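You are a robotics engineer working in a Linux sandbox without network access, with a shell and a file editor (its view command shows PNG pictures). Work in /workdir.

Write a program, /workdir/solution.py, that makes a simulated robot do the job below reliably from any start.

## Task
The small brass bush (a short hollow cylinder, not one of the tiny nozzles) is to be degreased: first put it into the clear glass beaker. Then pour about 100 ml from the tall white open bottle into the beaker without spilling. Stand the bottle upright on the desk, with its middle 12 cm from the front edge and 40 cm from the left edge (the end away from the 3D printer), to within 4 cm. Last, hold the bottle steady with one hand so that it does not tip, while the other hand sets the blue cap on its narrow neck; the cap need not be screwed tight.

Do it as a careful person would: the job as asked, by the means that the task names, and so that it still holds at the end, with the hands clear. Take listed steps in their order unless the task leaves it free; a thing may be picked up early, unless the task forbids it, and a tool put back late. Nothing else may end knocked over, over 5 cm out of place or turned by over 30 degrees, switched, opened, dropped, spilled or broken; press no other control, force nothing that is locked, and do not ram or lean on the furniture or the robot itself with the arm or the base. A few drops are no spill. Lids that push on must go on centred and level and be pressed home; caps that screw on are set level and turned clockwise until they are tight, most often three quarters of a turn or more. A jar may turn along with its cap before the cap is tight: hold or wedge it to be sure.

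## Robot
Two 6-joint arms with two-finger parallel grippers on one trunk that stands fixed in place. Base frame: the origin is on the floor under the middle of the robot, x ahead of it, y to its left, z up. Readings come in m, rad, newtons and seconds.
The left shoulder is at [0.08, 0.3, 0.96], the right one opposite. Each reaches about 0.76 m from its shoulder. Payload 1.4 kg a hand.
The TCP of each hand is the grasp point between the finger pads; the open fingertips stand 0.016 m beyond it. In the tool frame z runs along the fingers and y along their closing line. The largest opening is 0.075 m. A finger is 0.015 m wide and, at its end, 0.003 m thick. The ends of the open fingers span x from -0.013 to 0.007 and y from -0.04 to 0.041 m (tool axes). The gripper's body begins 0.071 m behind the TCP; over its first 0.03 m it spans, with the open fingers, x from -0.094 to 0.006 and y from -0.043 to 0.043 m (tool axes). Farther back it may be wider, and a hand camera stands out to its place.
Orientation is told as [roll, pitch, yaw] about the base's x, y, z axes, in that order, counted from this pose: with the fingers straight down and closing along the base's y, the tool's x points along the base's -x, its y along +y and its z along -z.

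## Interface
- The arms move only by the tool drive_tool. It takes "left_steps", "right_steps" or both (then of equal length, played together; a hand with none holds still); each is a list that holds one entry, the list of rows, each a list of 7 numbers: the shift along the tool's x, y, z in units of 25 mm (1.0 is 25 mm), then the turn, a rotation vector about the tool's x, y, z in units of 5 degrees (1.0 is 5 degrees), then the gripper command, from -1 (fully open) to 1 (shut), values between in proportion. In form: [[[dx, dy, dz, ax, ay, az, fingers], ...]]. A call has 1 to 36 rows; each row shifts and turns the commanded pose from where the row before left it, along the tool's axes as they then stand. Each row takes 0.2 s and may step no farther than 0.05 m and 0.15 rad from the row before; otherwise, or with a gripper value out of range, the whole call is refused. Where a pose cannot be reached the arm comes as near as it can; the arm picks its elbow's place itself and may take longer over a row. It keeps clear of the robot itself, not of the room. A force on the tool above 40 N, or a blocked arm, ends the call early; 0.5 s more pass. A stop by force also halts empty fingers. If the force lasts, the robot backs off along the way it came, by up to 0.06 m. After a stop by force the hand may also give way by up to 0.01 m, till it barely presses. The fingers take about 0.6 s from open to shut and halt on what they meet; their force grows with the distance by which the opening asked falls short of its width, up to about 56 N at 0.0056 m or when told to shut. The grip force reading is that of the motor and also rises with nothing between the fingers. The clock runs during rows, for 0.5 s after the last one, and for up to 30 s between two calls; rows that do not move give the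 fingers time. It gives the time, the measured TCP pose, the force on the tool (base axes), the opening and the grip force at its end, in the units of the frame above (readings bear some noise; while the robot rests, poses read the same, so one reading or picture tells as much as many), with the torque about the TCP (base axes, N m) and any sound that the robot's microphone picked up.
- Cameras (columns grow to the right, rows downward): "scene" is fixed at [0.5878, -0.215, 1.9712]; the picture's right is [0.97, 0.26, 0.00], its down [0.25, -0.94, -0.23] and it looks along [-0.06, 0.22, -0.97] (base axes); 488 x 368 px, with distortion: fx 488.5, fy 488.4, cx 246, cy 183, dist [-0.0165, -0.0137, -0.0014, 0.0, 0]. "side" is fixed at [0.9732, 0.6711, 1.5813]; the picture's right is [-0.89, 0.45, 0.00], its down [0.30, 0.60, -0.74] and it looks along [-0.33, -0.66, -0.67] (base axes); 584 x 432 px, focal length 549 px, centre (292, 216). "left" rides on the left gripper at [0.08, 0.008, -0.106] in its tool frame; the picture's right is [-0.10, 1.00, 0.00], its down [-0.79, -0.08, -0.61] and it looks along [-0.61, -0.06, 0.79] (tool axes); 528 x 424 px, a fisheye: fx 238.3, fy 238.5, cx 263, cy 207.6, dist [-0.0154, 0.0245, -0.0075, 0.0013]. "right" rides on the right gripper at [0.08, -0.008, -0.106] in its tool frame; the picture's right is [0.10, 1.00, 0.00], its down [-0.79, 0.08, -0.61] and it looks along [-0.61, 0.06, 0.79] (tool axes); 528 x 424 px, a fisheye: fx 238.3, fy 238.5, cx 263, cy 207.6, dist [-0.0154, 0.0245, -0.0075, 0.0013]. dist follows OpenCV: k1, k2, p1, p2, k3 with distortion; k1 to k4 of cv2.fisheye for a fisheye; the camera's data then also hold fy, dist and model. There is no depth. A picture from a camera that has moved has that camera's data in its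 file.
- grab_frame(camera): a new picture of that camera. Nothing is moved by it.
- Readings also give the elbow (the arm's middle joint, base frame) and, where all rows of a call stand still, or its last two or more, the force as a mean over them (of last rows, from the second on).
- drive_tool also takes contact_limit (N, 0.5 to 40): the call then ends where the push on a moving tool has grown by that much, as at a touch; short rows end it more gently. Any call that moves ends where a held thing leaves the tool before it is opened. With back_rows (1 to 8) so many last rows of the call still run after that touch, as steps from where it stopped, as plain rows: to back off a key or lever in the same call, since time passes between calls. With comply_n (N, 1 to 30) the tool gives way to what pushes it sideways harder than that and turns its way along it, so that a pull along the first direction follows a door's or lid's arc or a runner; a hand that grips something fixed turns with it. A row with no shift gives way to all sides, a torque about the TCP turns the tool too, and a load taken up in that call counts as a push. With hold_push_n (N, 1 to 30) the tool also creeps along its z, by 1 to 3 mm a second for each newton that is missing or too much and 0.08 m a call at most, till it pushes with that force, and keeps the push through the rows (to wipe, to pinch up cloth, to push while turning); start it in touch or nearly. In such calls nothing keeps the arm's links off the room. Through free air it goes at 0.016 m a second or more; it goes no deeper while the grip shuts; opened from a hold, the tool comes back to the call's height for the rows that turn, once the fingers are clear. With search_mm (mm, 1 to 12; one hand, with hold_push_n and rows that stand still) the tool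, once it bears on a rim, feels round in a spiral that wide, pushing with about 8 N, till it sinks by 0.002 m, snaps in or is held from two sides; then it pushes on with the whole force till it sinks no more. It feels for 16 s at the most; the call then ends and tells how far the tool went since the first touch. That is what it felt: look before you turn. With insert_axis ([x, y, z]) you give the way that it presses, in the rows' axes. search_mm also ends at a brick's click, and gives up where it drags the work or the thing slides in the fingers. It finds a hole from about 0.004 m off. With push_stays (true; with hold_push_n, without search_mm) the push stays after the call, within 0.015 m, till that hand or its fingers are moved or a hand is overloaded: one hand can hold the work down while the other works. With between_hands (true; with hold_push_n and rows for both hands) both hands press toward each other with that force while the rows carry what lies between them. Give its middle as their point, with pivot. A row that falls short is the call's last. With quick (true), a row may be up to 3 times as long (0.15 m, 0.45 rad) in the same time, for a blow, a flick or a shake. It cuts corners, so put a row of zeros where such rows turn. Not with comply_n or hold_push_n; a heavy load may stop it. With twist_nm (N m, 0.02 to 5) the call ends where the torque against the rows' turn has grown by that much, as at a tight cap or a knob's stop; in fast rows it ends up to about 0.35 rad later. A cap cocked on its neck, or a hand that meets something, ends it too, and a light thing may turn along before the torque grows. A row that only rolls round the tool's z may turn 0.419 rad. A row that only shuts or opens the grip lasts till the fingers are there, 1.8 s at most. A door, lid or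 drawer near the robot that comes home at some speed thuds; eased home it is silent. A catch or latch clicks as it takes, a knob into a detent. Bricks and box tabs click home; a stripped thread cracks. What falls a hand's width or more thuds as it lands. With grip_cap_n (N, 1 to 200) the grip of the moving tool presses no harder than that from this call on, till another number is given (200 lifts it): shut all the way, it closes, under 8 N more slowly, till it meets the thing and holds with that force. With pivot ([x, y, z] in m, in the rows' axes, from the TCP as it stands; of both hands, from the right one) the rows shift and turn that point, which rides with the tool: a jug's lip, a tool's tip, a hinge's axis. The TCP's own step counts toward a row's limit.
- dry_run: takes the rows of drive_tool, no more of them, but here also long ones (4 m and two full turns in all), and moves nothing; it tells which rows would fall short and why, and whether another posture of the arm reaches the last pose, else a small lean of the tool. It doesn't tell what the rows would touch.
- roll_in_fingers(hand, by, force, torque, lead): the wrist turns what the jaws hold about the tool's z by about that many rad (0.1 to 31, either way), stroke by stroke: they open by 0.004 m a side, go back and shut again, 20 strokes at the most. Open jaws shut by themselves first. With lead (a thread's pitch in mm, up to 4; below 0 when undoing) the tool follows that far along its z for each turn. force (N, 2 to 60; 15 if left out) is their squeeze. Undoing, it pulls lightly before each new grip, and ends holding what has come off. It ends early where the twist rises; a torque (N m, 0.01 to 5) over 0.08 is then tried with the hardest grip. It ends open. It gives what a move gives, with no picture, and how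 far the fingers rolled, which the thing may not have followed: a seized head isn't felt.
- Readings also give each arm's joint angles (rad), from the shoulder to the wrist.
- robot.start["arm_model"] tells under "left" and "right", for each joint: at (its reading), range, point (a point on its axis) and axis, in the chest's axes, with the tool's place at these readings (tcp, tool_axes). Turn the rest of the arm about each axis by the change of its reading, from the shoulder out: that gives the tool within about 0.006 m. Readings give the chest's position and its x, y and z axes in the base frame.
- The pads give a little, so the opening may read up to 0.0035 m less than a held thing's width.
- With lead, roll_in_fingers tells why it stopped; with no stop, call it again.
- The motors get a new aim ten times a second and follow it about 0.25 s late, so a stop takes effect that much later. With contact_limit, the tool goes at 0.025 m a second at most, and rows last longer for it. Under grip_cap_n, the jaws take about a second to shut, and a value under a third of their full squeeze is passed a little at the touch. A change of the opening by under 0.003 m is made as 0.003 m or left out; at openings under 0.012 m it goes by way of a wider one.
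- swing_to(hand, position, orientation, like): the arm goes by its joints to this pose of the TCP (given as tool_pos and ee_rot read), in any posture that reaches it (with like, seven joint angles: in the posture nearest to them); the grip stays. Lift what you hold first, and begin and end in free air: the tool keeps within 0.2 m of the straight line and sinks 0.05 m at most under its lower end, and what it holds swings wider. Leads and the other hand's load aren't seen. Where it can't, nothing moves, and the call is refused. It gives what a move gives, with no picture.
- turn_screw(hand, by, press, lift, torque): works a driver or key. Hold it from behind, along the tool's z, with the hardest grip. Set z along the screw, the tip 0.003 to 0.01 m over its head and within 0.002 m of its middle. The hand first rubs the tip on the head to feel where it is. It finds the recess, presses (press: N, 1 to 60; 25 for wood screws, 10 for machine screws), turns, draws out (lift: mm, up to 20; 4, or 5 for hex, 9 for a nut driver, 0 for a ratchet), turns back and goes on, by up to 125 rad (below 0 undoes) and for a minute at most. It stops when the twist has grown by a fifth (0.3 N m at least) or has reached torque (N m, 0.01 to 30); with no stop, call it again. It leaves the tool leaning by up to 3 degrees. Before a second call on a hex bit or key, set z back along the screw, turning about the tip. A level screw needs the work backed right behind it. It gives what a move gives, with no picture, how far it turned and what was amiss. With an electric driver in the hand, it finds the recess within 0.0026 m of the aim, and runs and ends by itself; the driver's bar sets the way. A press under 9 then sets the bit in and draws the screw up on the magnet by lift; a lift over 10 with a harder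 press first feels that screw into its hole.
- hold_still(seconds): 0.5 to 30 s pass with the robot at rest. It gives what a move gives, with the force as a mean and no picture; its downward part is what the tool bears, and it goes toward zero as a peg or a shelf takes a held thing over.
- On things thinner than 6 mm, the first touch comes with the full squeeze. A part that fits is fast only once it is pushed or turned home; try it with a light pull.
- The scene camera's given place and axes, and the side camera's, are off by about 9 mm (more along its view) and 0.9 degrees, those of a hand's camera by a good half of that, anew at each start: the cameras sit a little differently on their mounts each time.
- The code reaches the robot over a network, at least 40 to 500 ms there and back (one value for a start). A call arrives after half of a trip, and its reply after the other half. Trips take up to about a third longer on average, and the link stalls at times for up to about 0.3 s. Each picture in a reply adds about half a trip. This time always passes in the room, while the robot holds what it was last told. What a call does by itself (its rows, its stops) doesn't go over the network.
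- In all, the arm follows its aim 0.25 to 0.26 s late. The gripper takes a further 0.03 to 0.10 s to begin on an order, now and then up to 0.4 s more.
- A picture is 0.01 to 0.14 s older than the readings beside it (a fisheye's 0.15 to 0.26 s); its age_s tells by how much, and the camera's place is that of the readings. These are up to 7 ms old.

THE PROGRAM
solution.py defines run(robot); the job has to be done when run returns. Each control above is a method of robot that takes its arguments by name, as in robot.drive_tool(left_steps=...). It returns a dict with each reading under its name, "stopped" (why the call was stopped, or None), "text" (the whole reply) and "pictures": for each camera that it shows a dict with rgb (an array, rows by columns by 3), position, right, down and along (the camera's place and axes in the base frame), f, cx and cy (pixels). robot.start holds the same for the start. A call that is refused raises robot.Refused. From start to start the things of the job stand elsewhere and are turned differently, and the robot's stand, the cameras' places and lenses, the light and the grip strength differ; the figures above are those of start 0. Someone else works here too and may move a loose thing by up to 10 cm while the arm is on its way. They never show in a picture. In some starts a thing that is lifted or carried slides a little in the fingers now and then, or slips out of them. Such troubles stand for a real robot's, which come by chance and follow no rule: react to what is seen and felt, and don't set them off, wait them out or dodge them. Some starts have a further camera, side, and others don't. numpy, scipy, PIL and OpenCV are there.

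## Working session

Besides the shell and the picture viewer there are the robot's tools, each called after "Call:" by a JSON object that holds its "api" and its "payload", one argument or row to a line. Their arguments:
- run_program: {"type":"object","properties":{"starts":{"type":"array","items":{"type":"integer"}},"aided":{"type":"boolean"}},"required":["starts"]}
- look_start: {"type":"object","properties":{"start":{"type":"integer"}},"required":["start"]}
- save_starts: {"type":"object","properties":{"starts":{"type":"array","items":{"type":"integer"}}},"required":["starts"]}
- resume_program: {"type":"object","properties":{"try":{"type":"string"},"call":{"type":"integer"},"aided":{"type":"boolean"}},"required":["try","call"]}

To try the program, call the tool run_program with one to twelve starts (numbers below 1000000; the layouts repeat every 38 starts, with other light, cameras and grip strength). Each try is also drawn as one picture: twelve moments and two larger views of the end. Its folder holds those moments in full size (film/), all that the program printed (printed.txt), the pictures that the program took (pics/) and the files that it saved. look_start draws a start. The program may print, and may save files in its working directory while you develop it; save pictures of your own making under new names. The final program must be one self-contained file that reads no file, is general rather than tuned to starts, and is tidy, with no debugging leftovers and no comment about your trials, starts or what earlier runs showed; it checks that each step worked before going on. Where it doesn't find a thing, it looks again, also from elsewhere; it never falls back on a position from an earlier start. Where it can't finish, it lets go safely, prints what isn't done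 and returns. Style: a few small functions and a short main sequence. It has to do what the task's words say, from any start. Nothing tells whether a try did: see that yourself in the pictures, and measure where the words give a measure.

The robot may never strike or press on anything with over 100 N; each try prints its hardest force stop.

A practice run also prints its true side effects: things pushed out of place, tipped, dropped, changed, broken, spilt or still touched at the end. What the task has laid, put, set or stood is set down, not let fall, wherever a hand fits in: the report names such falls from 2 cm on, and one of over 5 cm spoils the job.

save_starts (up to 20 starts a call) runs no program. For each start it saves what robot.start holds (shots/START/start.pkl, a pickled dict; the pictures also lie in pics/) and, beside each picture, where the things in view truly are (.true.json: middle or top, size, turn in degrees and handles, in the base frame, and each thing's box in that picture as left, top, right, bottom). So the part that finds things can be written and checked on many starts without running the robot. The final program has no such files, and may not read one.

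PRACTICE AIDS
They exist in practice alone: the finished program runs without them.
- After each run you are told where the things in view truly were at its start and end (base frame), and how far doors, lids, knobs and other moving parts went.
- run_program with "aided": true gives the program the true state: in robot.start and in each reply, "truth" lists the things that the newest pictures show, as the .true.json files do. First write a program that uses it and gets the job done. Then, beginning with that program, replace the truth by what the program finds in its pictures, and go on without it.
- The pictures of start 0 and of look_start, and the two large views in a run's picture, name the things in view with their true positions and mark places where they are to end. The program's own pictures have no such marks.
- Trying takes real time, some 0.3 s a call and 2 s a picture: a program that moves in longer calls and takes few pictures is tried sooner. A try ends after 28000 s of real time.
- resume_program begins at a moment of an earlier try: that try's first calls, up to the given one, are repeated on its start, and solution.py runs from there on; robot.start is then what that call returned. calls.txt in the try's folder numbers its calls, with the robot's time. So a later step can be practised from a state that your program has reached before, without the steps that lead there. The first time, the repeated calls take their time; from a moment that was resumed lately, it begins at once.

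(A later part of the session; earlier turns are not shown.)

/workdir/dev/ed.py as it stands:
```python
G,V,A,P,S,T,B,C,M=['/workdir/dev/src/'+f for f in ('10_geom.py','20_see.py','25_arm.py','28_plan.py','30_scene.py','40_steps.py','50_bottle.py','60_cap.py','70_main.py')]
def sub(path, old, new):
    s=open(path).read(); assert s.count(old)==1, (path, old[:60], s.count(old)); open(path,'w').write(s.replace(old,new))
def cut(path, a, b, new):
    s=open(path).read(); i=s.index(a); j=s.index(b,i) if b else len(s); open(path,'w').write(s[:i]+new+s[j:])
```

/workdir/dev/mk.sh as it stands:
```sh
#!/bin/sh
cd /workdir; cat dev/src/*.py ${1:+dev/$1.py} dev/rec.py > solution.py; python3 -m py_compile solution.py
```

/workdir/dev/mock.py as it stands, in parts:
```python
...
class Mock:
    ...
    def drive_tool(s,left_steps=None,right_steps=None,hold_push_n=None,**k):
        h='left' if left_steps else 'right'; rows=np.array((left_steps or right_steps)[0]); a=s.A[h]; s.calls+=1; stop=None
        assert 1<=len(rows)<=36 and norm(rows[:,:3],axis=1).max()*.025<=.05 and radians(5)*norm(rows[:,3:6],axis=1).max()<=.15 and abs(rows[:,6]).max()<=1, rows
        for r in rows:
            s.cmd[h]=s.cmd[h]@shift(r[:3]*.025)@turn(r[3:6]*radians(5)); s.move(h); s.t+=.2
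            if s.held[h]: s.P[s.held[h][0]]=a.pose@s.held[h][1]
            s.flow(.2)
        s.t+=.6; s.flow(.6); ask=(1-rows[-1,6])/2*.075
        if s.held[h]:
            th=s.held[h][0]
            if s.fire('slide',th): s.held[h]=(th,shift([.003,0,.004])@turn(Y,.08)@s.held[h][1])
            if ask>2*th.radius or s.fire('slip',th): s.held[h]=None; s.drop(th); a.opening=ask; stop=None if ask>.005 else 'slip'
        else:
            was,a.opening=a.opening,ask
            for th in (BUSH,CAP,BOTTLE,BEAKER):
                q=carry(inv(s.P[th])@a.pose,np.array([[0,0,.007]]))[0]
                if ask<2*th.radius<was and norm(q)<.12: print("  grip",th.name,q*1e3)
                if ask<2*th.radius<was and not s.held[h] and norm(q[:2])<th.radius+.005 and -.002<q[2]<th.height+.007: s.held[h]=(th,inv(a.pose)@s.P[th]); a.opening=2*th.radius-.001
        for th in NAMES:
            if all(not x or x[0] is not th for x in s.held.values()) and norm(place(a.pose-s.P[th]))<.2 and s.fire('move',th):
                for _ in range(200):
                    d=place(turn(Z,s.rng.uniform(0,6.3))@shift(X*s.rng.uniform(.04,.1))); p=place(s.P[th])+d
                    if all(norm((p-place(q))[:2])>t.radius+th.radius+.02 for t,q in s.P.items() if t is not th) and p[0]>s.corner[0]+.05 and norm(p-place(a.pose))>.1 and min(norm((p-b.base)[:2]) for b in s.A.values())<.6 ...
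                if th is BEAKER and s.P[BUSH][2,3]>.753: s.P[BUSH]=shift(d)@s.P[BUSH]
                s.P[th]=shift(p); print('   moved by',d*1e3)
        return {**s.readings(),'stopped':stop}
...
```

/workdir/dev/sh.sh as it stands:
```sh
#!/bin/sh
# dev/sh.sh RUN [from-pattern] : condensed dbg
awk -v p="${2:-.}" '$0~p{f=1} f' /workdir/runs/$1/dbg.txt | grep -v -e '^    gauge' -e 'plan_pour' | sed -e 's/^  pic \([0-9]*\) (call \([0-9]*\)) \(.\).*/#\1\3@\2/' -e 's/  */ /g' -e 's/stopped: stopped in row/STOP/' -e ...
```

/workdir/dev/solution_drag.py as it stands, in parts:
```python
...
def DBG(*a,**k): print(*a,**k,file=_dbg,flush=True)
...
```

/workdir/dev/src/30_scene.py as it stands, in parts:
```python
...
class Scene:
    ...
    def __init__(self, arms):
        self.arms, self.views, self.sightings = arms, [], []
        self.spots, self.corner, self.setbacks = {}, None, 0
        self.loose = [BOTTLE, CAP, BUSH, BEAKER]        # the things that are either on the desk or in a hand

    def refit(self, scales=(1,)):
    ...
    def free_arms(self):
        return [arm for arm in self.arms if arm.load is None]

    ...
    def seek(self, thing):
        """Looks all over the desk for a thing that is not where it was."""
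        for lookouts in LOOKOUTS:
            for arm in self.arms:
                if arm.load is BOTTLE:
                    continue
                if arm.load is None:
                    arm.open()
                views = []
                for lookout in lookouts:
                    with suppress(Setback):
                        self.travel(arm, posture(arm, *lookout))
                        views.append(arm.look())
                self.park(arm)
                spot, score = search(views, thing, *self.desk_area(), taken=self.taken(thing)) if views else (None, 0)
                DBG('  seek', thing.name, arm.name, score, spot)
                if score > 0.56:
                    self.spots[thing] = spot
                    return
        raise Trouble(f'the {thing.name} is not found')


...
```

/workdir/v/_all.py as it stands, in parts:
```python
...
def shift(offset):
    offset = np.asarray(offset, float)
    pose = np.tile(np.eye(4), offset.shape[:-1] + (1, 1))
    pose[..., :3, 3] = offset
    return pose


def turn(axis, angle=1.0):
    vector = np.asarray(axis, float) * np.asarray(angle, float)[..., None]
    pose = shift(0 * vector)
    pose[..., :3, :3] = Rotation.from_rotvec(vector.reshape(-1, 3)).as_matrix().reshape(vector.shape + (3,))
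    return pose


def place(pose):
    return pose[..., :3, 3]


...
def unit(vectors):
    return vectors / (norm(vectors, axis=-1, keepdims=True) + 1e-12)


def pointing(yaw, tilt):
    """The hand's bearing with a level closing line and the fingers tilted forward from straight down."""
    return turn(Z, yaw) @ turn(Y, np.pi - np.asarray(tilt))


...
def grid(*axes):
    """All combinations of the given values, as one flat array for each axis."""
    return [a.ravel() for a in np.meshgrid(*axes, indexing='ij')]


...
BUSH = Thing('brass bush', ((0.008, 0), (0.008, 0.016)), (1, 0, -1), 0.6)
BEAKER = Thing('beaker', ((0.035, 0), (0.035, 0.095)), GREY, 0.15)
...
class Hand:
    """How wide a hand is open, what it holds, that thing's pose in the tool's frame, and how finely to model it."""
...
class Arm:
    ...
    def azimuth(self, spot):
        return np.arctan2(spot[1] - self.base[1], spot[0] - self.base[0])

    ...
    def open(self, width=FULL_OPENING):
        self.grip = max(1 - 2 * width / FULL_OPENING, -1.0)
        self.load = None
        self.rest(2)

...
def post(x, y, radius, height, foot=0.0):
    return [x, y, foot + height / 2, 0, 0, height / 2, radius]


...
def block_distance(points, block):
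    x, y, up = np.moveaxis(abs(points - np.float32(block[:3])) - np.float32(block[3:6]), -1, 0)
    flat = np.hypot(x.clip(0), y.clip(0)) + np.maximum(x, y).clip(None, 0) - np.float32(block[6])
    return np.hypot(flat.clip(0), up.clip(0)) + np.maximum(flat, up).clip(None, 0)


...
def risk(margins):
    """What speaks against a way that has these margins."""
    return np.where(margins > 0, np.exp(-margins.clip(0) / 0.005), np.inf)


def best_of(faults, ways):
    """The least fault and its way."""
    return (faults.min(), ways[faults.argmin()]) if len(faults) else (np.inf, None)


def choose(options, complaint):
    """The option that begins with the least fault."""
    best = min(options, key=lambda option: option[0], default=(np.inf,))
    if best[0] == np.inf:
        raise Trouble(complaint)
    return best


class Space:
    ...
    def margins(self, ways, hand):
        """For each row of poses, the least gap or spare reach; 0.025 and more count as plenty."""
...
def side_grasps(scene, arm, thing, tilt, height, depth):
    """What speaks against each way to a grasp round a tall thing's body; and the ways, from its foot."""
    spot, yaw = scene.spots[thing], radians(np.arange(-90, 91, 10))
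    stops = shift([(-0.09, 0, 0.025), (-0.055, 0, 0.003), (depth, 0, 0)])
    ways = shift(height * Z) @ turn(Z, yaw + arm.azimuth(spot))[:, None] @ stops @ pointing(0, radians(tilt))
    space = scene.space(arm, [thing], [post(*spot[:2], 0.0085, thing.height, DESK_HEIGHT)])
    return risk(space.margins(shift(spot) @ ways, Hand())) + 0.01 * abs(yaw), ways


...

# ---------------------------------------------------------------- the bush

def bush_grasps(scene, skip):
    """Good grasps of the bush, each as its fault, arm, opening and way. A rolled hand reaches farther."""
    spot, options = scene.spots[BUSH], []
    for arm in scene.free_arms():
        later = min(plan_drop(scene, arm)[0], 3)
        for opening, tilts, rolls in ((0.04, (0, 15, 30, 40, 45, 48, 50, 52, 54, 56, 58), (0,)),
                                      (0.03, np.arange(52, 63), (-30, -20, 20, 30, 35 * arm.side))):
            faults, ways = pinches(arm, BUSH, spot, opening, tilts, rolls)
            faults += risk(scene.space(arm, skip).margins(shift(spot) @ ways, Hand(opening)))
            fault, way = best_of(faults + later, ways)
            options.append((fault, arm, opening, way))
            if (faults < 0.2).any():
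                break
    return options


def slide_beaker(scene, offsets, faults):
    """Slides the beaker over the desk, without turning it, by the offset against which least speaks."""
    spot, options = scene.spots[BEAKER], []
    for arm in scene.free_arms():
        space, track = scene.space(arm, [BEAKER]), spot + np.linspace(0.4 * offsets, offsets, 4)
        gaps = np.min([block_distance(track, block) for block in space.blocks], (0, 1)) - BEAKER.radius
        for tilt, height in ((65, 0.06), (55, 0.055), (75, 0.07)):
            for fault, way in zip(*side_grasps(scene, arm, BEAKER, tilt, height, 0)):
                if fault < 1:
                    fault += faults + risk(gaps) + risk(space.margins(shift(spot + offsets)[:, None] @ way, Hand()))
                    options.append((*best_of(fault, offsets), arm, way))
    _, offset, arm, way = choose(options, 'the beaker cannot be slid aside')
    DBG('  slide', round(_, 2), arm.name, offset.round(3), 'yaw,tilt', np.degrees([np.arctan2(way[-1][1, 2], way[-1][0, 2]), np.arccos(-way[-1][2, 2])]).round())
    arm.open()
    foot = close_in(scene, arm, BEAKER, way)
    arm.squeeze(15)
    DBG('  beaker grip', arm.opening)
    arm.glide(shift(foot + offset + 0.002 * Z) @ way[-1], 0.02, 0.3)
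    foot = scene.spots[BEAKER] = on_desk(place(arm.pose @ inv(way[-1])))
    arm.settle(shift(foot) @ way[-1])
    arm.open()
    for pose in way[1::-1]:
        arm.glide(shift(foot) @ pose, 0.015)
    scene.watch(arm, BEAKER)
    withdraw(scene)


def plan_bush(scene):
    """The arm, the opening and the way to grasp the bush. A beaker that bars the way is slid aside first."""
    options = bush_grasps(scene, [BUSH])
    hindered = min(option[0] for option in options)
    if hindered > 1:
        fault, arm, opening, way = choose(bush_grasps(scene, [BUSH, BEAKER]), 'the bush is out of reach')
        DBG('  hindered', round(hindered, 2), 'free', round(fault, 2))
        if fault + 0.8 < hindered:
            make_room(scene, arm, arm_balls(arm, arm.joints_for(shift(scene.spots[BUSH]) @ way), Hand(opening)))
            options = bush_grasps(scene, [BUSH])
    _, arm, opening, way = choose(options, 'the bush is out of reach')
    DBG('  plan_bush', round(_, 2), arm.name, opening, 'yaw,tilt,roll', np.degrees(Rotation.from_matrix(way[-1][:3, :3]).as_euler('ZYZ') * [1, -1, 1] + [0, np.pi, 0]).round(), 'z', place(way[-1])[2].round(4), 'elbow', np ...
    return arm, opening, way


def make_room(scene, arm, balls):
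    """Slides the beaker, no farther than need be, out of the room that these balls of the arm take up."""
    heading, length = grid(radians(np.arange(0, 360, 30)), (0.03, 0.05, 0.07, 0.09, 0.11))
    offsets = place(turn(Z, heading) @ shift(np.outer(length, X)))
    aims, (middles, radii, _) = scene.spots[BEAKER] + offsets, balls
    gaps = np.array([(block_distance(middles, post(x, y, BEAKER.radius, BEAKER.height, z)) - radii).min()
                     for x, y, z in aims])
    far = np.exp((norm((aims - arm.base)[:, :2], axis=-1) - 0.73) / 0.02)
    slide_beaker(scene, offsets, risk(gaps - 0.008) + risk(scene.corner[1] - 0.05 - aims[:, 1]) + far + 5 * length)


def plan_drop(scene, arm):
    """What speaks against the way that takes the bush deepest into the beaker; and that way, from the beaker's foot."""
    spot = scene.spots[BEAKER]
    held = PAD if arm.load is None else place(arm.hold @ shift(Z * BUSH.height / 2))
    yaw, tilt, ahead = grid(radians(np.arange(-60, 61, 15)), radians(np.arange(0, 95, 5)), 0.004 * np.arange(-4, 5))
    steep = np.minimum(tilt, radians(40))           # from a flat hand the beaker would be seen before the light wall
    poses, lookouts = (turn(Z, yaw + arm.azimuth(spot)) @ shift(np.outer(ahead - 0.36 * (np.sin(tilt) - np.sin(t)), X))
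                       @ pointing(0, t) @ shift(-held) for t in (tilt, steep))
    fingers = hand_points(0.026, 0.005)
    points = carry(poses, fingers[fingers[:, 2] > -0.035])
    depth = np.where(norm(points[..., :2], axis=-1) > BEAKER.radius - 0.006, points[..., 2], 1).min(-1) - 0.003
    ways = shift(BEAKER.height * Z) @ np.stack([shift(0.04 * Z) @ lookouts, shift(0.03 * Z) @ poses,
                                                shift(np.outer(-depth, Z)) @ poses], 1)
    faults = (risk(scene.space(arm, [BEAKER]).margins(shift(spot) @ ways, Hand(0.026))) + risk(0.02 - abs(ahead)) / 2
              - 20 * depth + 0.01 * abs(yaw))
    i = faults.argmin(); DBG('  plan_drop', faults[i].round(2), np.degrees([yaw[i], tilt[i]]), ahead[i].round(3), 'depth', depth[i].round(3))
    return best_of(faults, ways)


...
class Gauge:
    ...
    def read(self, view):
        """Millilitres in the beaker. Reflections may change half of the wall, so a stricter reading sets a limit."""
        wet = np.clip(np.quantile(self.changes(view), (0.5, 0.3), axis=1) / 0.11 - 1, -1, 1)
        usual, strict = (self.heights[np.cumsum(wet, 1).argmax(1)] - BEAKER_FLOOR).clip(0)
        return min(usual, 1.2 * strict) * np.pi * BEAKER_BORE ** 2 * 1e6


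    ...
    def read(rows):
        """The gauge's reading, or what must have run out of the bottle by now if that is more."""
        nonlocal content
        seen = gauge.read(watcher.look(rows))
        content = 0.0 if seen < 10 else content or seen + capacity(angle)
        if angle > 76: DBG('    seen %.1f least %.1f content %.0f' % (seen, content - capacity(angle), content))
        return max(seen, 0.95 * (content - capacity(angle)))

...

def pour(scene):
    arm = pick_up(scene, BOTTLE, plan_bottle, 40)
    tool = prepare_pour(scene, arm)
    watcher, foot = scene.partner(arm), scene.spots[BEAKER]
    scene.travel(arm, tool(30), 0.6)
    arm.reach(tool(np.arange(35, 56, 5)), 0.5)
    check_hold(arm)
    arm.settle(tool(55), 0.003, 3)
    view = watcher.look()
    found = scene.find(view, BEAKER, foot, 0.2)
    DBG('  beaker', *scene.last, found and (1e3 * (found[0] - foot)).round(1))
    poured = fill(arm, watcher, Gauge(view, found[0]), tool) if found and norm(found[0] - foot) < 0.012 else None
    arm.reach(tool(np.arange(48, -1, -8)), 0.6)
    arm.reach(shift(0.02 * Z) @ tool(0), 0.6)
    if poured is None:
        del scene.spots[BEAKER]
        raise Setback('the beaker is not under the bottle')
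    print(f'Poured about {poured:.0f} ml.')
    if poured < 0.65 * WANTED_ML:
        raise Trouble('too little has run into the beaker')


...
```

Call:
{"api": "run_program", "payload": {
  "starts": [200,225,199,208,215,219],
  "aided": true
}}

```text
start 200: the program ran to its end; ended at 303 s after 161 calls; force stops 0; side effects: beaker was pushed out of place; picture: runs/034_start200/film.png
truly, at the start (base frame, m): brass bush middle [0.66, 0.036, 0.758], turned 175.0 degrees; lab beaker middle [0.592, 0.095, 0.797], turned -5.0 degrees; alcohol bottle middle [0.475, -0.171, 0.827], turned 165.0 degrees; black desk top top [0.7, -0.08, 0.75], turned -90.0 degrees; alcohol bottle cap middle [0.47, 0.02, 0.758], turned -90.0 degrees; sticky note middle [0.462, -0.284, 0.754], its own corners [[0.421, -0.25, 0.753], [0.427, -0.325, 0.753], [0.502, -0.319, 0.754], [0.496, -0.244, 0.754]], 100% lying open; sticky note pad middle [0.461, -0.285, 0.751], turned -85.0 degrees; rubber grommet middle [0.53, 0.423, 0.753], turned 0.0 degrees; pennant key tag middle [0.558, 0.208, 0.753], turned -137.0 degrees; spray button middle [0.628, -0.39, 0.858], slid to -0.0 (shut 0.0, open 0.004); spray cap middle [0.456, -0.528, 0.764], turned -90.0 degrees; spray bottle middle [0.628, -0.39, 0.798], turned -142.0 degrees; pencil middle [0.627, -0.324, 0.754], turned -108.0 degrees; printed test tower middle [0.686, -0.338, 0.871], turned -82.0 degrees; pennant key tag middle [0.65, 0.187, 0.753], turned -142.0 degrees; nozzle packet middle [0.668, -0.152, 0.757], turned -140.0 degrees
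truly, at the end (base frame, m): brass bush middle [0.546, -0.04, 0.762], turned 87.0 degrees; lab beaker middle [0.538, -0.02, 0.797], turned -5.0 degrees; alcohol bottle middle [0.475, -0.171, 0.827], turned 165.0 degrees; black desk top top [0.7, -0.08, 0.75], turned -90.0 degrees; alcohol bottle cap middle [0.47, 0.02, 0.758], turned -90.0 degrees; sticky note middle [0.462, -0.284, 0.754], its own corners [[0.421, -0.25, 0.753], [0.427, -0.325, 0.753], [0.502, -0.319, 0.754], [0.496, -0.244, 0.754]], 100% lying open; sticky note pad middle [0.461, -0.285, 0.751], turned -85.0 degrees; spray cap middle [0.456, -0.528, 0.764], turned -90.0 degrees; rubber grommet middle [0.53, 0.423, 0.753], turned 0.0 degrees; spray button middle [0.628, -0.39, 0.858], slid to -0.0 (shut 0.0, open 0.004); pennant key tag middle [0.558, 0.208, 0.753], turned -137.0 degrees; spray bottle middle [0.628, -0.39, 0.798], turned -142.0 degrees; print head lead middle [0.666, -0.509, 1.046]; printed test tower middle [0.686, -0.338, 0.871], turned -82.0 degrees
truly, parts that move: spray button slides from 0 (shut) to 4 (open) mm: -0 at the start, -0 to -0 on the way, -0 at the end; head end stop slides from 0 (shut) to 2 (open) mm: -0 at the start, -0 to -0 on the way, -0 at the end; gantry end stop slides from 0 (shut) to 2 (open) mm: -0 at the start, -0 to -0 on the way, -0 at the end; print head slides from 0 (shut) to 170 (open) mm: 0 at the start, 0 to 0 on the way, 0 at the end; right box flap turns from 0 (shut) to 255 (open) degrees: 246 at the start, 246 to 246 on the way, 246 at the end
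The job is done.

start 225: the program ran to its end; ended at 283 s after 175 calls; force stops 0; side effects: beaker was pushed out of place; picture: runs/034_start225/film.png
truly, at the start (base frame, m): brass bush middle [0.702, 0.038, 0.758], turned -79.0 degrees; lab beaker middle [0.629, 0.12, 0.797], turned 12.0 degrees; alcohol bottle middle [0.352, 0.068, 0.827], turned 147.0 degrees; black desk top top [0.6, 0.02, 0.75], turned -90.0 degrees; alcohol bottle cap middle [0.45, 0.08, 0.758], turned -90.0 degrees; spray button middle [0.528, -0.29, 0.858], slid to -0.0 (shut 0.0, open 0.004); pennant key tag middle [0.458, 0.308, 0.753], turned -137.0 degrees; spray bottle middle [0.528, -0.29, 0.798], turned -142.0 degrees; spray cap middle [0.356, -0.428, 0.764], turned -90.0 degrees; sticky note middle [0.362, -0.184, 0.754], its own corners [[0.321, -0.15, 0.753], [0.327, -0.225, 0.753], [0.402, -0.219, 0.754], [0.396, -0.144, 0.754]], 100% lying open; sticky note pad middle [0.361, -0.185, 0.751], turned -85.0 degrees; printed test tower middle [0.586, -0.238, 0.871], turned -82.0 degrees; pencil middle [0.527, -0.224, 0.754], turned -108.0 degrees; head end stop middle [0.555, -0.431, 0.942], slid to -0.0 (shut 0.0, open 0.002); pennant key tag middle [0.55, 0.287, 0.753], turned -142.0 degrees; gantry end stop middle [0.613, -0.374, 0.886], slid to -0.0 (shut 0.0, open 0.002)
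truly, at the end (base frame, m): brass bush middle [0.509, 0.063, 0.762], turned 55.0 degrees; lab beaker middle [0.517, 0.071, 0.797], turned 13.0 degrees; alcohol bottle middle [0.352, 0.068, 0.827], turned 147.0 degrees; black desk top top [0.6, 0.02, 0.75], turned -90.0 degrees; alcohol bottle cap middle [0.45, 0.08, 0.758], turned -90.0 degrees; spray cap middle [0.356, -0.428, 0.764], turned -90.0 degrees; print head lead middle [0.566, -0.409, 1.046]; spray button middle [0.528, -0.29, 0.858], slid to -0.0 (shut 0.0, open 0.004); print head middle [0.538, -0.478, 0.925], slid to 0.0 (shut 0.0, open 0.17); sticky note middle [0.362, -0.184, 0.754], its own corners [[0.321, -0.15, 0.753], [0.327, -0.225, 0.753], [0.402, -0.219, 0.754], [0.396, -0.144, 0.754]], 100% lying open; next sticky note middle [0.362, -0.184, 0.753], its own corners [[0.321, -0.15, 0.753], [0.327, -0.225, 0.753], [0.402, -0.219, 0.753], [0.396, -0.144, 0.753]], 100% lying open; sticky note pad middle [0.361, -0.185, 0.751], turned -85.0 degrees; pennant key tag middle [0.458, 0.308, 0.753], turned -137.0 degrees; spray bottle middle [0.528, -0.29, 0.798], turned -142.0 degrees; printed test tower middle [0.586, -0.238, 0.871], turned -82.0 degrees; rubber grommet middle [0.43, 0.523, 0.753], turned 0.0 degrees
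truly, parts that move: spray button slides from 0 (shut) to 4 (open) mm: -0 at the start, -0 to -0 on the way, -0 at the end; head end stop slides from 0 (shut) to 2 (open) mm: -0 at the start, -0 to -0 on the way, -0 at the end; gantry end stop slides from 0 (shut) to 2 (open) mm: -0 at the start, -0 to -0 on the way, -0 at the end; print head slides from 0 (shut) to 170 (open) mm: 0 at the start, 0 to 0 on the way, 0 at the end; printer gantry slides from 0 (shut) to 200 (open) mm: -0 at the start, -0 to -0 on the way, -0 at the end
Setback: the beaker is not where it was.
The job is done.

start 199: the program ran to its end; ended at 324 s after 178 calls; force stops 0; side effects: beaker was pushed out of place; picture: runs/034_start199/film.png
truly, at the start (base frame, m): brass bush middle [0.711, 0.064, 0.758], turned 97.0 degrees; lab beaker middle [0.569, 0.089, 0.797], turned 125.0 degrees; alcohol bottle middle [0.541, -0.195, 0.827], turned 69.0 degrees; black desk top top [0.75, -0.08, 0.75], turned -90.0 degrees; alcohol bottle cap middle [0.578, -0.02, 0.758], turned -90.0 degrees; sticky note middle [0.512, -0.284, 0.754], its own corners [[0.471, -0.25, 0.753], [0.477, -0.325, 0.753], [0.552, -0.319, 0.754], [0.546, -0.244, 0.754]], 100% lying open; sticky note pad middle [0.511, -0.285, 0.751], turned -85.0 degrees; rubber grommet middle [0.58, 0.423, 0.753], turned 0.0 degrees; pennant key tag middle [0.608, 0.208, 0.753], turned -137.0 degrees; spray cap middle [0.506, -0.528, 0.764], turned -90.0 degrees; spray button middle [0.678, -0.39, 0.858], slid to -0.0 (shut 0.0, open 0.004); spray bottle middle [0.678, -0.39, 0.798], turned -142.0 degrees; pencil middle [0.677, -0.324, 0.754], turned -108.0 degrees; printed test tower middle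 [0.736, -0.338, 0.871], turned -82.0 degrees; pennant key tag middle [0.7, 0.187, 0.753], turned -142.0 degrees; nozzle packet middle [0.718, -0.152, 0.757], turned -140.0 degrees
truly, at the end (base frame, m): brass bush middle [0.552, 0.05, 0.762], turned 79.0 degrees; lab beaker middle [0.54, 0.036, 0.797], turned 125.0 degrees; alcohol bottle middle [0.541, -0.195, 0.827], turned 69.0 degrees; black desk top top [0.75, -0.08, 0.75], turned -90.0 degrees; alcohol bottle cap middle [0.578, -0.02, 0.758], turned -90.0 degrees; sticky note middle [0.512, -0.284, 0.754], its own corners [[0.471, -0.25, 0.753], [0.477, -0.325, 0.753], [0.552, -0.319, 0.754], [0.546, -0.244, 0.754]], 100% lying open; sticky note pad middle [0.511, -0.285, 0.751], turned -85.0 degrees; spray cap middle [0.506, -0.528, 0.764], turned -90.0 degrees; rubber grommet middle [0.58, 0.423, 0.753], turned 0.0 degrees; spray button middle [0.678, -0.39, 0.858], slid to -0.0 (shut 0.0, open 0.004)
truly, parts that move: spray button slides from 0 (shut) to 4 (open) mm: -0 at the start, -0 to -0 on the way, -0 at the end; head end stop slides from 0 (shut) to 2 (open) mm: -0 at the start, -0 to -0 on the way, -0 at the end; print head slides from 0 (shut) to 170 (open) mm: 0 at the start, 0 to 0 on the way, 0 at the end; gantry end stop slides from 0 (shut) to 2 (open) mm: -0 at the start, -0 to -0 on the way, -0 at the end; right box flap turns from 0 (shut) to 255 (open) degrees: 246 at the start, 246 to 246 on the way, 246 at the end
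Setback: the beaker is not where it was.
The job is done.

start 208: the program ran to its end; ended at 72 s after 38 calls; force stops 0; side effects: none; picture: runs/034_start208/film.png
truly, at the start (base frame, m): brass bush middle [0.684, 0.096, 0.758], turned 149.0 degrees; lab beaker middle [0.607, 0.042, 0.797], turned -126.0 degrees; alcohol bottle middle [0.389, -0.134, 0.827], turned -31.0 degrees; black desk top top [0.65, -0.13, 0.75], turned -90.0 degrees; alcohol bottle cap middle [0.523, -0.07, 0.758], turned -90.0 degrees; sticky note middle [0.412, -0.334, 0.754], its own corners [[0.371, -0.3, 0.753], [0.377, -0.375, 0.753], [0.452, -0.369, 0.754], [0.446, -0.294, 0.754]], 100% lying open; sticky note pad middle [0.411, -0.335, 0.751], turned -85.0 degrees; rubber grommet middle [0.48, 0.373, 0.753], turned 0.0 degrees; pennant key tag middle [0.508, 0.158, 0.753], turned -137.0 degrees; spray button middle [0.578, -0.44, 0.858], slid to -0.0 (shut 0.0, open 0.004); pencil middle [0.577, -0.374, 0.754], turned -108.0 degrees; spray bottle middle [0.578, -0.44, 0.798], turned -142.0 degrees; printed test tower middle [0.636, -0.388, 0.871], turned -82.0 degrees; nozzle packet middle [0.618, -0.202, 0.757], turned -140.0 degrees; pennant key tag middle [0.6, 0.137, 0.753], turned -142.0 degrees; spray cap middle [0.406, -0.578, 0.764], turned -90.0 degrees
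truly, at the end (base frame, m): brass bush middle [0.684, 0.096, 0.758], turned 149.0 degrees; lab beaker middle [0.607, 0.042, 0.797], turned -126.0 degrees; alcohol bottle middle [0.389, -0.134, 0.827], turned -31.0 degrees; black desk top top [0.65, -0.13, 0.75], turned -90.0 degrees; alcohol bottle cap middle [0.523, -0.07, 0.758], turned -90.0 degrees; sticky note middle [0.412, -0.334, 0.754], its own corners [[0.371, -0.3, 0.753], [0.377, -0.375, 0.753], [0.452, -0.369, 0.754], [0.446, -0.294, 0.754]], 100% lying open; sticky note pad middle [0.411, -0.335, 0.751], turned -85.0 degrees; rubber grommet middle [0.48, 0.373, 0.753], turned 0.0 degrees; spray button middle [0.578, -0.44, 0.858], slid to -0.0 (shut 0.0, open 0.004); spray cap middle [0.406, -0.578, 0.764], turned -90.0 degrees; taped box flap middle [0.523, 0.587, 0.878], turned to 238.0 degrees (shut 0.0, open 255.0); pennant key tag middle [0.508, 0.158, 0.753], turned -137.0 degrees; spray bottle middle [0.578, -0.44, 0.798], turned -142.0 degrees; printed test tower middle [0.636, -0.388, 0.871], turned -82.0 degrees; print head lead middle [0.616, -0.559, 1.046]; pencil middle [0.577, -0.374, 0.754], turned -108.0 degrees
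truly, parts that move: spray button slides from 0 (shut) to 4 (open) mm: -0 at the start, -0 to -0 on the way, -0 at the end; gantry end stop slides from 0 (shut) to 2 (open) mm: -0 at the start, -0 to -0 on the way, -0 at the end; head end stop slides from 0 (shut) to 2 (open) mm: -0 at the start, -0 to -0 on the way, -0 at the end; taped box flap turns from 0 (shut) to 255 (open) degrees: 238 at the start, 238 to 238 on the way, 238 at the end; right box flap turns from 0 (shut) to 255 (open) degrees: 246 at the start, 246 to 246 on the way, 246 at the end
Stopped: the beaker cannot be slid aside. Not done: block; put the bush into the beaker.

start 215: the program ran to its end; ended at 465 s after 288 calls; force stops 0; side effects: beaker was pushed out of place; picture: runs/034_start215/film.png
truly, at the start (base frame, m): brass bush middle [0.77, 0.174, 0.758], turned 84.0 degrees; lab beaker middle [0.678, 0.072, 0.797], turned -10.0 degrees; alcohol bottle middle [0.527, -0.076, 0.827], turned -9.0 degrees; black desk top top [0.75, -0.03, 0.75], turned -90.0 degrees; alcohol bottle cap middle [0.52, 0.077, 0.758], turned -90.0 degrees; sticky note middle [0.512, -0.234, 0.754], its own corners [[0.471, -0.2, 0.753], [0.477, -0.275, 0.753], [0.552, -0.269, 0.754], [0.546, -0.194, 0.754]], 100% lying open; sticky note pad middle [0.511, -0.235, 0.751], turned -85.0 degrees; spray cap middle [0.506, -0.478, 0.764], turned -90.0 degrees; pennant key tag middle [0.608, 0.258, 0.753], turned -137.0 degrees; rubber grommet middle [0.58, 0.473, 0.753], turned 0.0 degrees; spray button middle [0.678, -0.34, 0.858], slid to -0.0 (shut 0.0, open 0.004); spray bottle middle [0.678, -0.34, 0.798], turned -142.0 degrees; pencil middle [0.677, -0.274, 0.754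], turned -108.0 degrees; pennant key tag middle [0.7, 0.237, 0.753], turned -142.0 degrees; printed test tower middle [0.736, -0.288, 0.871], turned -82.0 degrees; head end stop middle [0.705, -0.481, 0.942], slid to -0.0 (shut 0.0, open 0.002)
truly, at the end (base frame, m): brass bush middle [0.607, 0.121, 0.762], turned 44.0 degrees; lab beaker middle [0.609, 0.129, 0.797], turned -6.0 degrees; alcohol bottle middle [0.527, -0.076, 0.827], turned -9.0 degrees; black desk top top [0.75, -0.03, 0.75], turned -90.0 degrees; alcohol bottle cap middle [0.52, 0.077, 0.758], turned -90.0 degrees; sticky note middle [0.512, -0.234, 0.754], its own corners [[0.471, -0.2, 0.753], [0.477, -0.275, 0.753], [0.552, -0.269, 0.754], [0.546, -0.194, 0.754]], 100% lying open; sticky note pad middle [0.511, -0.235, 0.751], turned -85.0 degrees; spray cap middle [0.506, -0.478, 0.764], turned -90.0 degrees; rubber grommet middle [0.58, 0.473, 0.753], turned 0.0 degrees; spray button middle [0.678, -0.34, 0.858], slid to -0.0 (shut 0.0, open 0.004); pennant key tag middle [0.608, 0.258, 0.753], turned -137.0 degrees
truly, parts that move: spray button slides from 0 (shut) to 4 (open) mm: -0 at the start, -0 to -0 on the way, -0 at the end; head end stop slides from 0 (shut) to 2 (open) mm: -0 at the start, -0 to -0 on the way, -0 at the end; print head slides from 0 (shut) to 170 (open) mm: 0 at the start, 0 to 0 on the way, 0 at the end; gantry end stop slides from 0 (shut) to 2 (open) mm: -0 at the start, -0 to -0 on the way, -0 at the end; right box flap turns from 0 (shut) to 255 (open) degrees: 246 at the start, 246 to 246 on the way, 246 at the end
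Setback: the beaker is not where it was.
Setback: the beaker is not where it was.
Setback: the beaker is not where it was.
Setback: the beaker is not where it was.
  [call 231 drive_tool stopped: stopped in row 6 (left hand): the held thing left the tool; the commanded pose is now the measured one]
Setback: the brass bush does not stay in the fingers.
The job is done.

start 219: the program ran to its end; ended at 300 s after 158 calls; force stops 0; side effects: beaker was pushed out of place; picture: runs/034_start219/film.png
truly, at the start (base frame, m): brass bush middle [0.617, 0.058, 0.758], turned 170.0 degrees; lab beaker middle [0.523, 0.007, 0.797], turned -109.0 degrees; alcohol bottle middle [0.419, -0.159, 0.827], turned 172.0 degrees; black desk top top [0.65, -0.08, 0.75], turned -90.0 degrees; alcohol bottle cap middle [0.42, -0.063, 0.758], turned -90.0 degrees; sticky note middle [0.412, -0.284, 0.754], its own corners [[0.371, -0.25, 0.753], [0.377, -0.325, 0.753], [0.452, -0.319, 0.754], [0.446, -0.244, 0.754]], 100% lying open; sticky note pad middle [0.411, -0.285, 0.751], turned -85.0 degrees; pennant key tag middle [0.508, 0.208, 0.753], turned -137.0 degrees; rubber grommet middle [0.48, 0.423, 0.753], turned 0.0 degrees; spray button middle [0.578, -0.39, 0.858], slid to -0.0 (shut 0.0, open 0.004); spray bottle middle [0.578, -0.39, 0.798], turned -142.0 degrees; pencil middle [0.577, -0.324, 0.754], turned -108.0 degrees; printed test tower middle [0.636, -0.338, 0.871], turned -82.0 degrees; spray cap middle [0.406, -0.528, 0.764], turned -90.0 degrees; pennant key tag middle [0.6, 0.187, 0.753], turned -142.0 degrees; nozzle packet middle [0.618, -0.152, 0.757], turned -140.0 degrees
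truly, at the end (base frame, m): brass bush middle [0.553, 0.109, 0.762], turned -105.0 degrees; lab beaker middle [0.549, 0.09, 0.797], turned -108.0 degrees; alcohol bottle middle [0.419, -0.159, 0.827], turned 172.0 degrees; black desk top top [0.65, -0.08, 0.75], turned -90.0 degrees; alcohol bottle cap middle [0.42, -0.063, 0.758], turned -90.0 degrees; sticky note middle [0.412, -0.284, 0.754], its own corners [[0.371, -0.25, 0.753], [0.377, -0.325, 0.753], [0.452, -0.319, 0.754], [0.446, -0.244, 0.754]], 100% lying open; sticky note pad middle [0.411, -0.285, 0.751], turned -85.0 degrees; spray cap middle [0.406, -0.528, 0.764], turned -90.0 degrees; rubber grommet middle [0.48, 0.423, 0.753], turned 0.0 degrees; spray button middle [0.578, -0.39, 0.858], slid to -0.0 (shut 0.0, open 0.004); pennant key tag middle [0.508, 0.208, 0.753], turned -137.0 degrees; print head lead middle [0.616, -0.509, 1.046]; spray bottle middle [0.578, -0.39, 0.798], turned -142.0 degrees; printed test tower middle [0.636, -0.338, 0.871], turned -82.0 degrees; pencil middle [0.577, -0.324, 0.754], turned -108.0 degrees; print head middle [0.588, -0.578, 0.925], slid to 0.0 (shut 0.0, open 0.17)
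truly, parts that move: spray button slides from 0 (shut) to 4 (open) mm: -0 at the start, -0 to -0 on the way, -0 at the end; head end stop slides from 0 (shut) to 2 (open) mm: -0 at the start, -0 to -0 on the way, -0 at the end; print head slides from 0 (shut) to 170 (open) mm: 0 at the start, 0 to 0 on the way, 0 at the end; taped box flap turns from 0 (shut) to 255 (open) degrees: 238 at the start, 238 to 238 on the way, 238 at the end; gantry end stop slides from 0 (shut) to 2 (open) mm: -0 at the start, -0 to -0 on the way, -0 at the end; right box flap turns from 0 (shut) to 255 (open) degrees: 246 at the start, 246 to 246 on the way, 246 at the end
Setback: the brass bush is not reached.
Setback: the brass bush is not where it was.
The job is done.
```

```bash
cd /workdir; for s in 225 215 199; do echo == $s; sh dev/sh.sh 034_start$s slide | grep -v -e plan_drop -e "^ at" -e land | head -34 | cut -c1-110; done
```

```text
== 225
 slide 0.02 left [0.002 -0.054 0] yaw,tilt [-18 55]
#10l@42  find beaker 0.3 0.55 [-0.004 -0.066 0]
 watch beaker 0.3 0.52 None
SETBACK the beaker is not where it was
#11l@48 #12l@51 #13l@54  seek beaker left 0.960499912275765 [0.6335 0.1195 0.75]
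 slide 0.04 left [-0.001 -0.054 0] yaw,tilt [-37 55]
#14l@59  find beaker 0.44 0.61 [-0.099 -0.032 0]
 watch beaker 0.44 0.55 [1.7 -5.8 -1.3]
#15l@62  glance beaker 0.53 0.55 [0.6 -0.3 -0.3] elbow 106.0
#16l@68  glance beaker 0.55 0.54 [-0.5 -0.1 1.3] elbow 96.0
 beaker grip 0.0679
 TRUE MOVE beaker [-1 -51 0] [0.628 0.069 0.797] 0
#17l@88  watch beaker 0.67 0.59 [1.7 1 0.6]
BLOCKED
 hindered inf free 0.36
 slide 0.68 left [-0.11 0 0] yaw,tilt [-52 55]
#18l@94  find brass bush 0.11 0.36 [-0.042 -0.136 0]
 find beaker 0.58 0.7 [-0.093 -0.119 0]
 watch beaker 0.58 0.69 [-2.9 -1.2 -0.5]
#19l@98  glance beaker 0.61 0.64 [-0.3 0.2 0.1] elbow 93.0
#20l@103  glance beaker 0.59 0.55 [-1.3 -0.5 0.2] elbow 85.0
 beaker grip 0.069
 TRUE MOVE beaker [-111 1 0] [0.517 0.07 0.797] 0
#21l@124  watch beaker 0.73 0.77 [2.5 2.2 -0.5]
 plan_bush 0.24 left 0.03 yaw,tilt,roll [-32 57 20] z 0.022 elbow [71 54 39]
#22l@130  watch brass bush 1.0 0.71 [-4.8 -2.1 2]
#23l@135  glance brass bush 1.0 0.73 [-1.1 0.5 1.9] elbow 72.0
#24l@141  glance brass bush 1.0 0.74 [3.7 0 -2.2] elbow 56.0
 grasped 0.015
#25l@153  watch beaker 0.88 0.56 [-2.5 -0.5 -0.2]
#26l@156  glance beaker 0.89 0.62 [-0.9 -0.7 -0.5] elbow 67.0
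 inside [-2.1 1.6 -1.5]
#27l@173  bush_inside 0.092
== 215
 slide 0.52 left [0.005 0.096 0] yaw,tilt [-20 55]
#10l@41  find beaker 0.29 0.53 [-0.034 -0.126 0]
 watch beaker 0.29 0.58 None
SETBACK the beaker is not where it was
#11l@47 #12l@50 #13l@53  seek beaker left 0.9474806308717557 [0.679 0.0705 0.75]
 slide 0.45 left [0.007 0.095 0] yaw,tilt [-20 65]
#14l@58  find beaker 0.38 0.57 [-0.043 -0.109 0]
 watch beaker 0.38 0.48 [3.7 -2.9 -0.1]
#15l@62  glance beaker 0.47 0.45 [-0.2 0.5 1.3] elbow 108.0
#16l@67  glance beaker 0.54 0.36 [2.6 2.7 1] elbow 98.0
 beaker grip 0.068
 TRUE MOVE beaker [4 93 0] [0.682 0.165 0.797] 0
#17l@88  find beaker 0.39 0.56 [0.042 0.085 0]
 watch beaker 0.39 0.42 None
SETBACK the beaker is not where it was
#18l@94 #19l@97 #20l@100  seek beaker left 0.9562372167196426 [0.6855 0.164 0.75]
 slide 0.47 left [0.001 0.002 0] yaw,tilt [8 55]
#21l@105  find beaker 0.38 0.63 [0.032 0.013 0]
 watch beaker 0.38 0.55 [1.1 0.2 -0.7]
#22l@108  glance beaker 0.38 0.46 [2.8 3.7 0.1] elbow 101.0
#23l@114  glance beaker 0.5 0.44 [0.3 4.4 0.5] elbow 91.0
 beaker grip 0.0676
#24l@135  watch beaker 0.49 0.43 [3.6 -2.2 1]
BLOCKED
 hindered inf free 0.5
 slide 0.53 left [-0.078 -0.045 0] yaw,tilt [-12 55]
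#25l@142  find beaker 0.25 0.56 [0.031 0.058 0]
 watch beaker 0.25 0.59 None
SETBACK the beaker is not where it was
#26l@148 #27l@151 #28l@154  seek beaker left 0.9194865907481107 [0.687 0.1675 0.75]
 hindered inf free 0.51
 slide 0.54 left [-0.045 -0.078 0] yaw,tilt [-12 65]
#29l@159  find beaker 0.39 0.59 [0.04 0.063 0]
 watch beaker 0.39 0.45 None
== 199
 slide 0.02 left [0.074 -0.001 0] yaw,tilt [-22 55]
#10l@42  find beaker 0.35 0.49 [-0.016 0.093 0]
 watch beaker 0.35 0.5 None
SETBACK the beaker is not where it was
#11l@48 #12l@51 #13l@58  seek beaker left 0.9111021662277076 [0.575 0.0865 0.75]
 slide 0.02 left [0.068 0.003 0] yaw,tilt [-23 55]
#14l@63  find beaker 0.38 0.52 [-0.017 0.095 0]
 watch beaker 0.38 0.52 [-2.8 -1.1 -1.9]
#15l@66  glance beaker 0.39 0.56 [-0.6 0.4 -1.2] elbow 124.0
#16l@72  glance beaker 0.39 0.51 [-0.2 2.1 0.4] elbow 115.0
 beaker grip 0.0693
 TRUE MOVE beaker [65 1 0] [0.634 0.09 0.797] 0
#17l@92  watch beaker 0.46 0.44 [3.8 -0.2 -0.8]
BLOCKED
 hindered inf free 0.74
 slide 0.64 left [-0.095 -0.055 0] yaw,tilt [-20 55]
#18l@98  watch beaker 0.48 0.48 [-1.3 -2.6 -0.5]
#19l@102  glance beaker 0.48 0.51 [-0.3 -1.5 -0.3] elbow 106.0
#20l@108  glance beaker 0.4 0.54 [-4.2 -0 0.2] elbow 95.0
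 beaker grip 0.0686
 TRUE MOVE beaker [-94 -54 0] [0.54 0.036 0.797] 0
#21l@129  watch beaker 0.64 0.49 [3 0.8 0.6]
 plan_bush 0.55 left 0.03 yaw,tilt,roll [-30 59 30] z 0.0234 elbow [71 53 38]
#22l@135  watch brass bush 1.0 0.76 [-3.4 -1.7 1.4]
 find beaker 0.4 0.61 [0.13 -0.055 0]
#23l@139  glance brass bush 1.0 0.71 [0.4 3.2 0.9] elbow 73.0
#24l@145  glance brass bush 1.0 0.75 [2.7 -2 -1.3] elbow 56.0
 grasped 0.0152
#25l@158  watch beaker 0.91 0.65 [-4.1 0.8 0.2]
#26l@164  glance beaker 0.94 0.58 [1.4 0.6 -0.8] elbow 70.0
 inside [0.3 -0.5 0.4]
#27l@176  bush_inside 0.114
```

```bash
cd /workdir && cat > dev/edit13.py <<'E'
import sys; sys.path.insert(0,'/workdir/dev')
from ed import *
sub(T,'''    stops = shift([(-0.09, 0, 0.025), (-0.055, 0, 0.003), (depth, 0, 0)])
    ways = shift(height * Z) @ turn(Z, yaw + arm.azimuth(spot))[:, None] @ stops @ pointing(0, radians(tilt))
''','''    stops = shift([(-0.09, 0, 0.025), (-0.055, 0, 0.003), (depth, 0, 0)]) @ pointing(0, radians(tilt))
    if thing is BEAKER:             # from low down it would be seen before the light wall
        stops[0] = shift((-0.08, 0, 0.08)) @ pointing(0, radians(40))
    ways = shift(height * Z) @ turn(Z, yaw + arm.azimuth(spot))[:, None] @ stops
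''')
sub(S,"        self.spots, self.corner, self.setbacks = {}, None, 0\n","        self.spots, self.corner, self.setbacks = {}, None, 0\n        self.beaker_home = None                         # where the beaker stood, while it is slid aside\n")
s=open(T).read()
i=s.index('def slide_beaker'); j=s.index('def plan_bush'); k=s.index('def make_room'); l=s.index('def plan_drop')
slide=s[i:j]; s=s[:i]+s[j:k]+s[l:]
a=slide.index('    spot, options'); b=slide.index('    arm.open()')
block='''# ---------------------------------------------------------------- sliding the beaker

def plan_slide(scene, offsets, faults):
    """The arm, the way to its grasp of the beaker, and the one of these offsets against which least speaks."""
    spot, options = scene.spots[BEAKER], []
    for arm in scene.free_arms():
        space, track = scene.space(arm, [BEAKER]), spot + np.linspace(0.4 * offsets, offsets, 4)
        gaps = np.min([block_distance(track, block) for block in space.blocks], (0, 1)) - BEAKER.radius
        for tilt, height in ((55, 0.055), (65, 0.06), (75, 0.07)):
            for fault, way in zip(*side_grasps(scene, arm, BEAKER, tilt, height, 0)):
                if fault < 1:
                    later = risk(gaps) + risk(space.margins(shift(spot + offsets)[:, None] @ way, Hand()))
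                    fault, offset = best_of(fault + faults + later, offsets)
                    options.append((fault, arm, way, offset))
    return choose(options, 'the beaker cannot be moved')[1:]


def slide_beaker(scene, offsets, faults):
    """Slides the beaker over the desk by the best of these offsets, without turning it."""
    arm, way, offset = plan_slide(scene, offsets, faults)
    DBG('  slide', arm.name, offset.round(3), 'yaw,tilt', np.degrees([np.arctan2(way[-1][1, 2], way[-1][0, 2]), np.arccos(-way[-1][2, 2])]).round())
'''+slide[b:]+'''def make_room(scene, arm, balls):
    """Slides the beaker, no farther than need be, out of the room that these balls of the arm take up."""
    heading, length = grid(radians(np.arange(0, 360, 30)), (0.03, 0.05, 0.07, 0.09, 0.11))
    offsets = place(turn(Z, heading) @ shift(np.outer(length, X)))
    aims, (middles, radii, _) = scene.spots[BEAKER] + offsets, balls
    gaps = np.array([(block_distance(middles, post(x, y, BEAKER.radius, BEAKER.height, z)) - radii).min()
                     for x, y, z in aims])
    far = np.exp((norm((aims - arm.base)[:, :2], axis=-1) - 0.73) / 0.02)
    if scene.beaker_home is None:
        scene.beaker_home = scene.spots[BEAKER].copy()
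    slide_beaker(scene, offsets, risk(gaps - 0.008) + risk(scene.corner[1] - 0.05 - aims[:, 1]) + far + 5 * length)


def slide_back(scene):
    """Returns the beaker to where it stood, if it has been slid aside."""
    if scene.beaker_home is not None and norm(scene.beaker_home - scene.spots[BEAKER]) > 0.035:
        x, y = grid(*[np.linspace(-0.014, 0.014, 5)] * 2)
        slide_beaker(scene, scene.beaker_home - scene.spots[BEAKER] + np.c_[x, y, 0 * x], 20 * np.hypot(x, y))
    scene.beaker_home = None


'''
h='# ---------------------------------------------------------------- the bush'
open(T,'w').write(s.replace(h,block+h))
sub(B,"def pour(scene):\n","def pour(scene):\n    slide_back(scene)\n")
E
python3 dev/edit13.py; cat > dev/x40.py <<'E'


def _block(scene):
    b=scene.spots[BUSH]; a=min(scene.arms,key=lambda a:norm(b-a.base))
    x,y=grid(np.linspace(-.01,.01,3),np.linspace(-.04,.04,9))
    aims=b-.075*unit((b-a.base)*[1,1,0])+np.c_[x,y,0*x]
    slide_beaker(scene,aims-scene.spots[BEAKER],10*np.hypot(x,y))
    DBG('BLOCKED')
STEPS=((_block,'block'),*STEPS)
E
sed -i "s/if ask>2\*th.radius or s.fire('slip',th): s.held\[h\]=None; s.drop(th)/if ask>2*th.radius or s.fire('slip',th): s.held[h]=None; s.drop(th); s.P[BUSH]=shift(place(s.P[BEAKER])+.004*Z) if th is BEAKER and s.P[BUSH][2,3]>.753 else s.P[BUSH]/" dev/mock.py
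sh dev/mk.sh x40; (timeout 550 python3 dev/mock.py 25 > /tmp/a.txt 2>&1 & timeout 550 python3 dev/mock.py 10 > /tmp/b.txt 2>&1; wait); grep -v grip /tmp/a.txt /tmp/b.txt | cut -c1-160; for s in 25 10; do grep -E "slide|beaker|hindered|SETB" runs/mock_start$s/dbg.txt | cut -c1-90 | head -28; done
```

```text
/tmp/a.txt:Poured about 95 ml.
/tmp/a.txt:The job is done.
/tmp/a.txt:mock 25 calls 318 pics 78 cpu 86 | bush in True ml 91 goal off 4 seated True held [None, None]
/tmp/b.txt:Setback: the beaker is not reached.
/tmp/b.txt:Setback: the beaker is not reached.
/tmp/b.txt:Poured about 97 ml.
/tmp/b.txt:The job is done.
/tmp/b.txt:mock 10 calls 347 pics 85 cpu 95 | bush in True ml 92 goal off 2 seated True held [None, None]
bottle 0.95 cap 1.0 brass bush 1.0 beaker 0.99 [0.448 0.351 0.75] [4, 4]
  slide left [0.019 0.086 0] yaw,tilt [-20 55]
    watch beaker 0.89 1.0 [-1.9 0.6 1.1]
    glance beaker 0.98 1.0 [-1.3 0.5 0.9] elbow 69.0
    glance beaker 0.46 0.44 [1.4 -0.5 -1.7] elbow 89.0
  beaker grip 0.069
  TRUE MOVE beaker [18 86 0] [0.6961 0.1581 0.7975] 0
    watch beaker 0.81 0.95 [-0.7 0 0.5]
  hindered inf free 0.76
  slide left [-0.078 -0.045 0] yaw,tilt [-13 55]
    watch beaker 0.65 0.81 [-0.4 -0 0.1]
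    glance beaker 0.62 0.81 [-0.2 0 -0.1] elbow 72.0
    glance beaker 0.57 0.41 [-7.4 0.3 1.4] elbow 91.0
  beaker grip 0.069
  TRUE MOVE beaker [-79 -45 0] [0.6174 0.1133 0.7975] 0
    watch beaker 1.0 1.0 [0.7 1.7 0.4]
    watch beaker 1.0 1.0 [-0.5 0.5 0.8]
    glance beaker 1.0 1.0 [-0.6 0.4 0.7] elbow 49.0
  slide left [0.078 0.045 0] yaw,tilt [-19 55]
    watch beaker 1.0 1.0 [-1.2 0.4 0.7]
    glance beaker 1.0 1.0 [-0.9 0.3 0.6] elbow 96.0
    glance beaker 0.49 0.44 [1.1 -0.4 -1.5] elbow 112.0
  beaker grip 0.069
  TRUE MOVE beaker [78 46 0] [0.6954 0.1589 0.7975] 0
    watch beaker 0.79 0.95 [-0.4 0.4 0.4]
    watch beaker 0.78 0.85 [-0.1 0.3 -0.5]
  beaker 0.78 0.85 [-0.2 -0 -0.2]
    find beaker 0.06 0.21 [-0.127 -0.08 0]
bottle 0.86 cap 1.0 brass bush 1.0 beaker 0.98 [0.397 0.301 0.75] [4, 4]
  slide left [-0 -0.029 0] yaw,tilt [-21 55]
    watch beaker 1.0 1.0 [-3.3 1.2 1.1]
    glance beaker 1.0 1.0 [-1.5 0.6 0.8] elbow 101.0
    glance beaker 0.46 0.44 [0.9 -0.4 -2.9] elbow 117.0
  beaker grip 0.069
  TRUE MOVE beaker [-0 -28 0] [0.5917 0.06665 0.7975] 0
    watch beaker 1.0 1.0 [0.5 -0.2 0.7]
  hindered 2.24 free -0.12
  slide left [-0.055 -0.095 0] yaw,tilt [-24 55]
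    watch beaker 1.0 1.0 [-0.7 0.5 0.6]
    glance beaker 1.0 1.0 [-0.8 0.4 0.5] elbow 98.0
    glance beaker 0.45 0.44 [0.7 -0.3 -2.8] elbow 114.0
  beaker grip 0.069
  TRUE MOVE beaker [-55 -95 0] [0.537 -0.02804 0.7975] 0
    watch beaker 1.0 1.0 [0.3 -0.1 0.5]
    watch beaker 1.0 1.0 [-0.3 0.8 1]
    glance beaker 1.0 1.0 [-0.5 0.6 0.8] elbow 56.0
  slide left [0.054 0.095 0] yaw,tilt [-35 55]
    watch beaker 1.0 1.0 [-0.9 0.7 0.5]
    glance beaker 1.0 1.0 [-0.7 0.5 0.4] elbow 99.0
    glance beaker 0.31 0.28 None elbow 114.0
SETBACK the beaker is not reached
  slide left [0.055 0.095 0] yaw,tilt [-35 65]
    watch beaker 1.0 1.0 [-0.9 0.7 0.6]
    glance beaker 1.0 1.0 [-0.8 0.7 0.6] elbow 98.0
    glance beaker 0.24 0.19 None elbow 122.0
SETBACK the beaker is not reached
```

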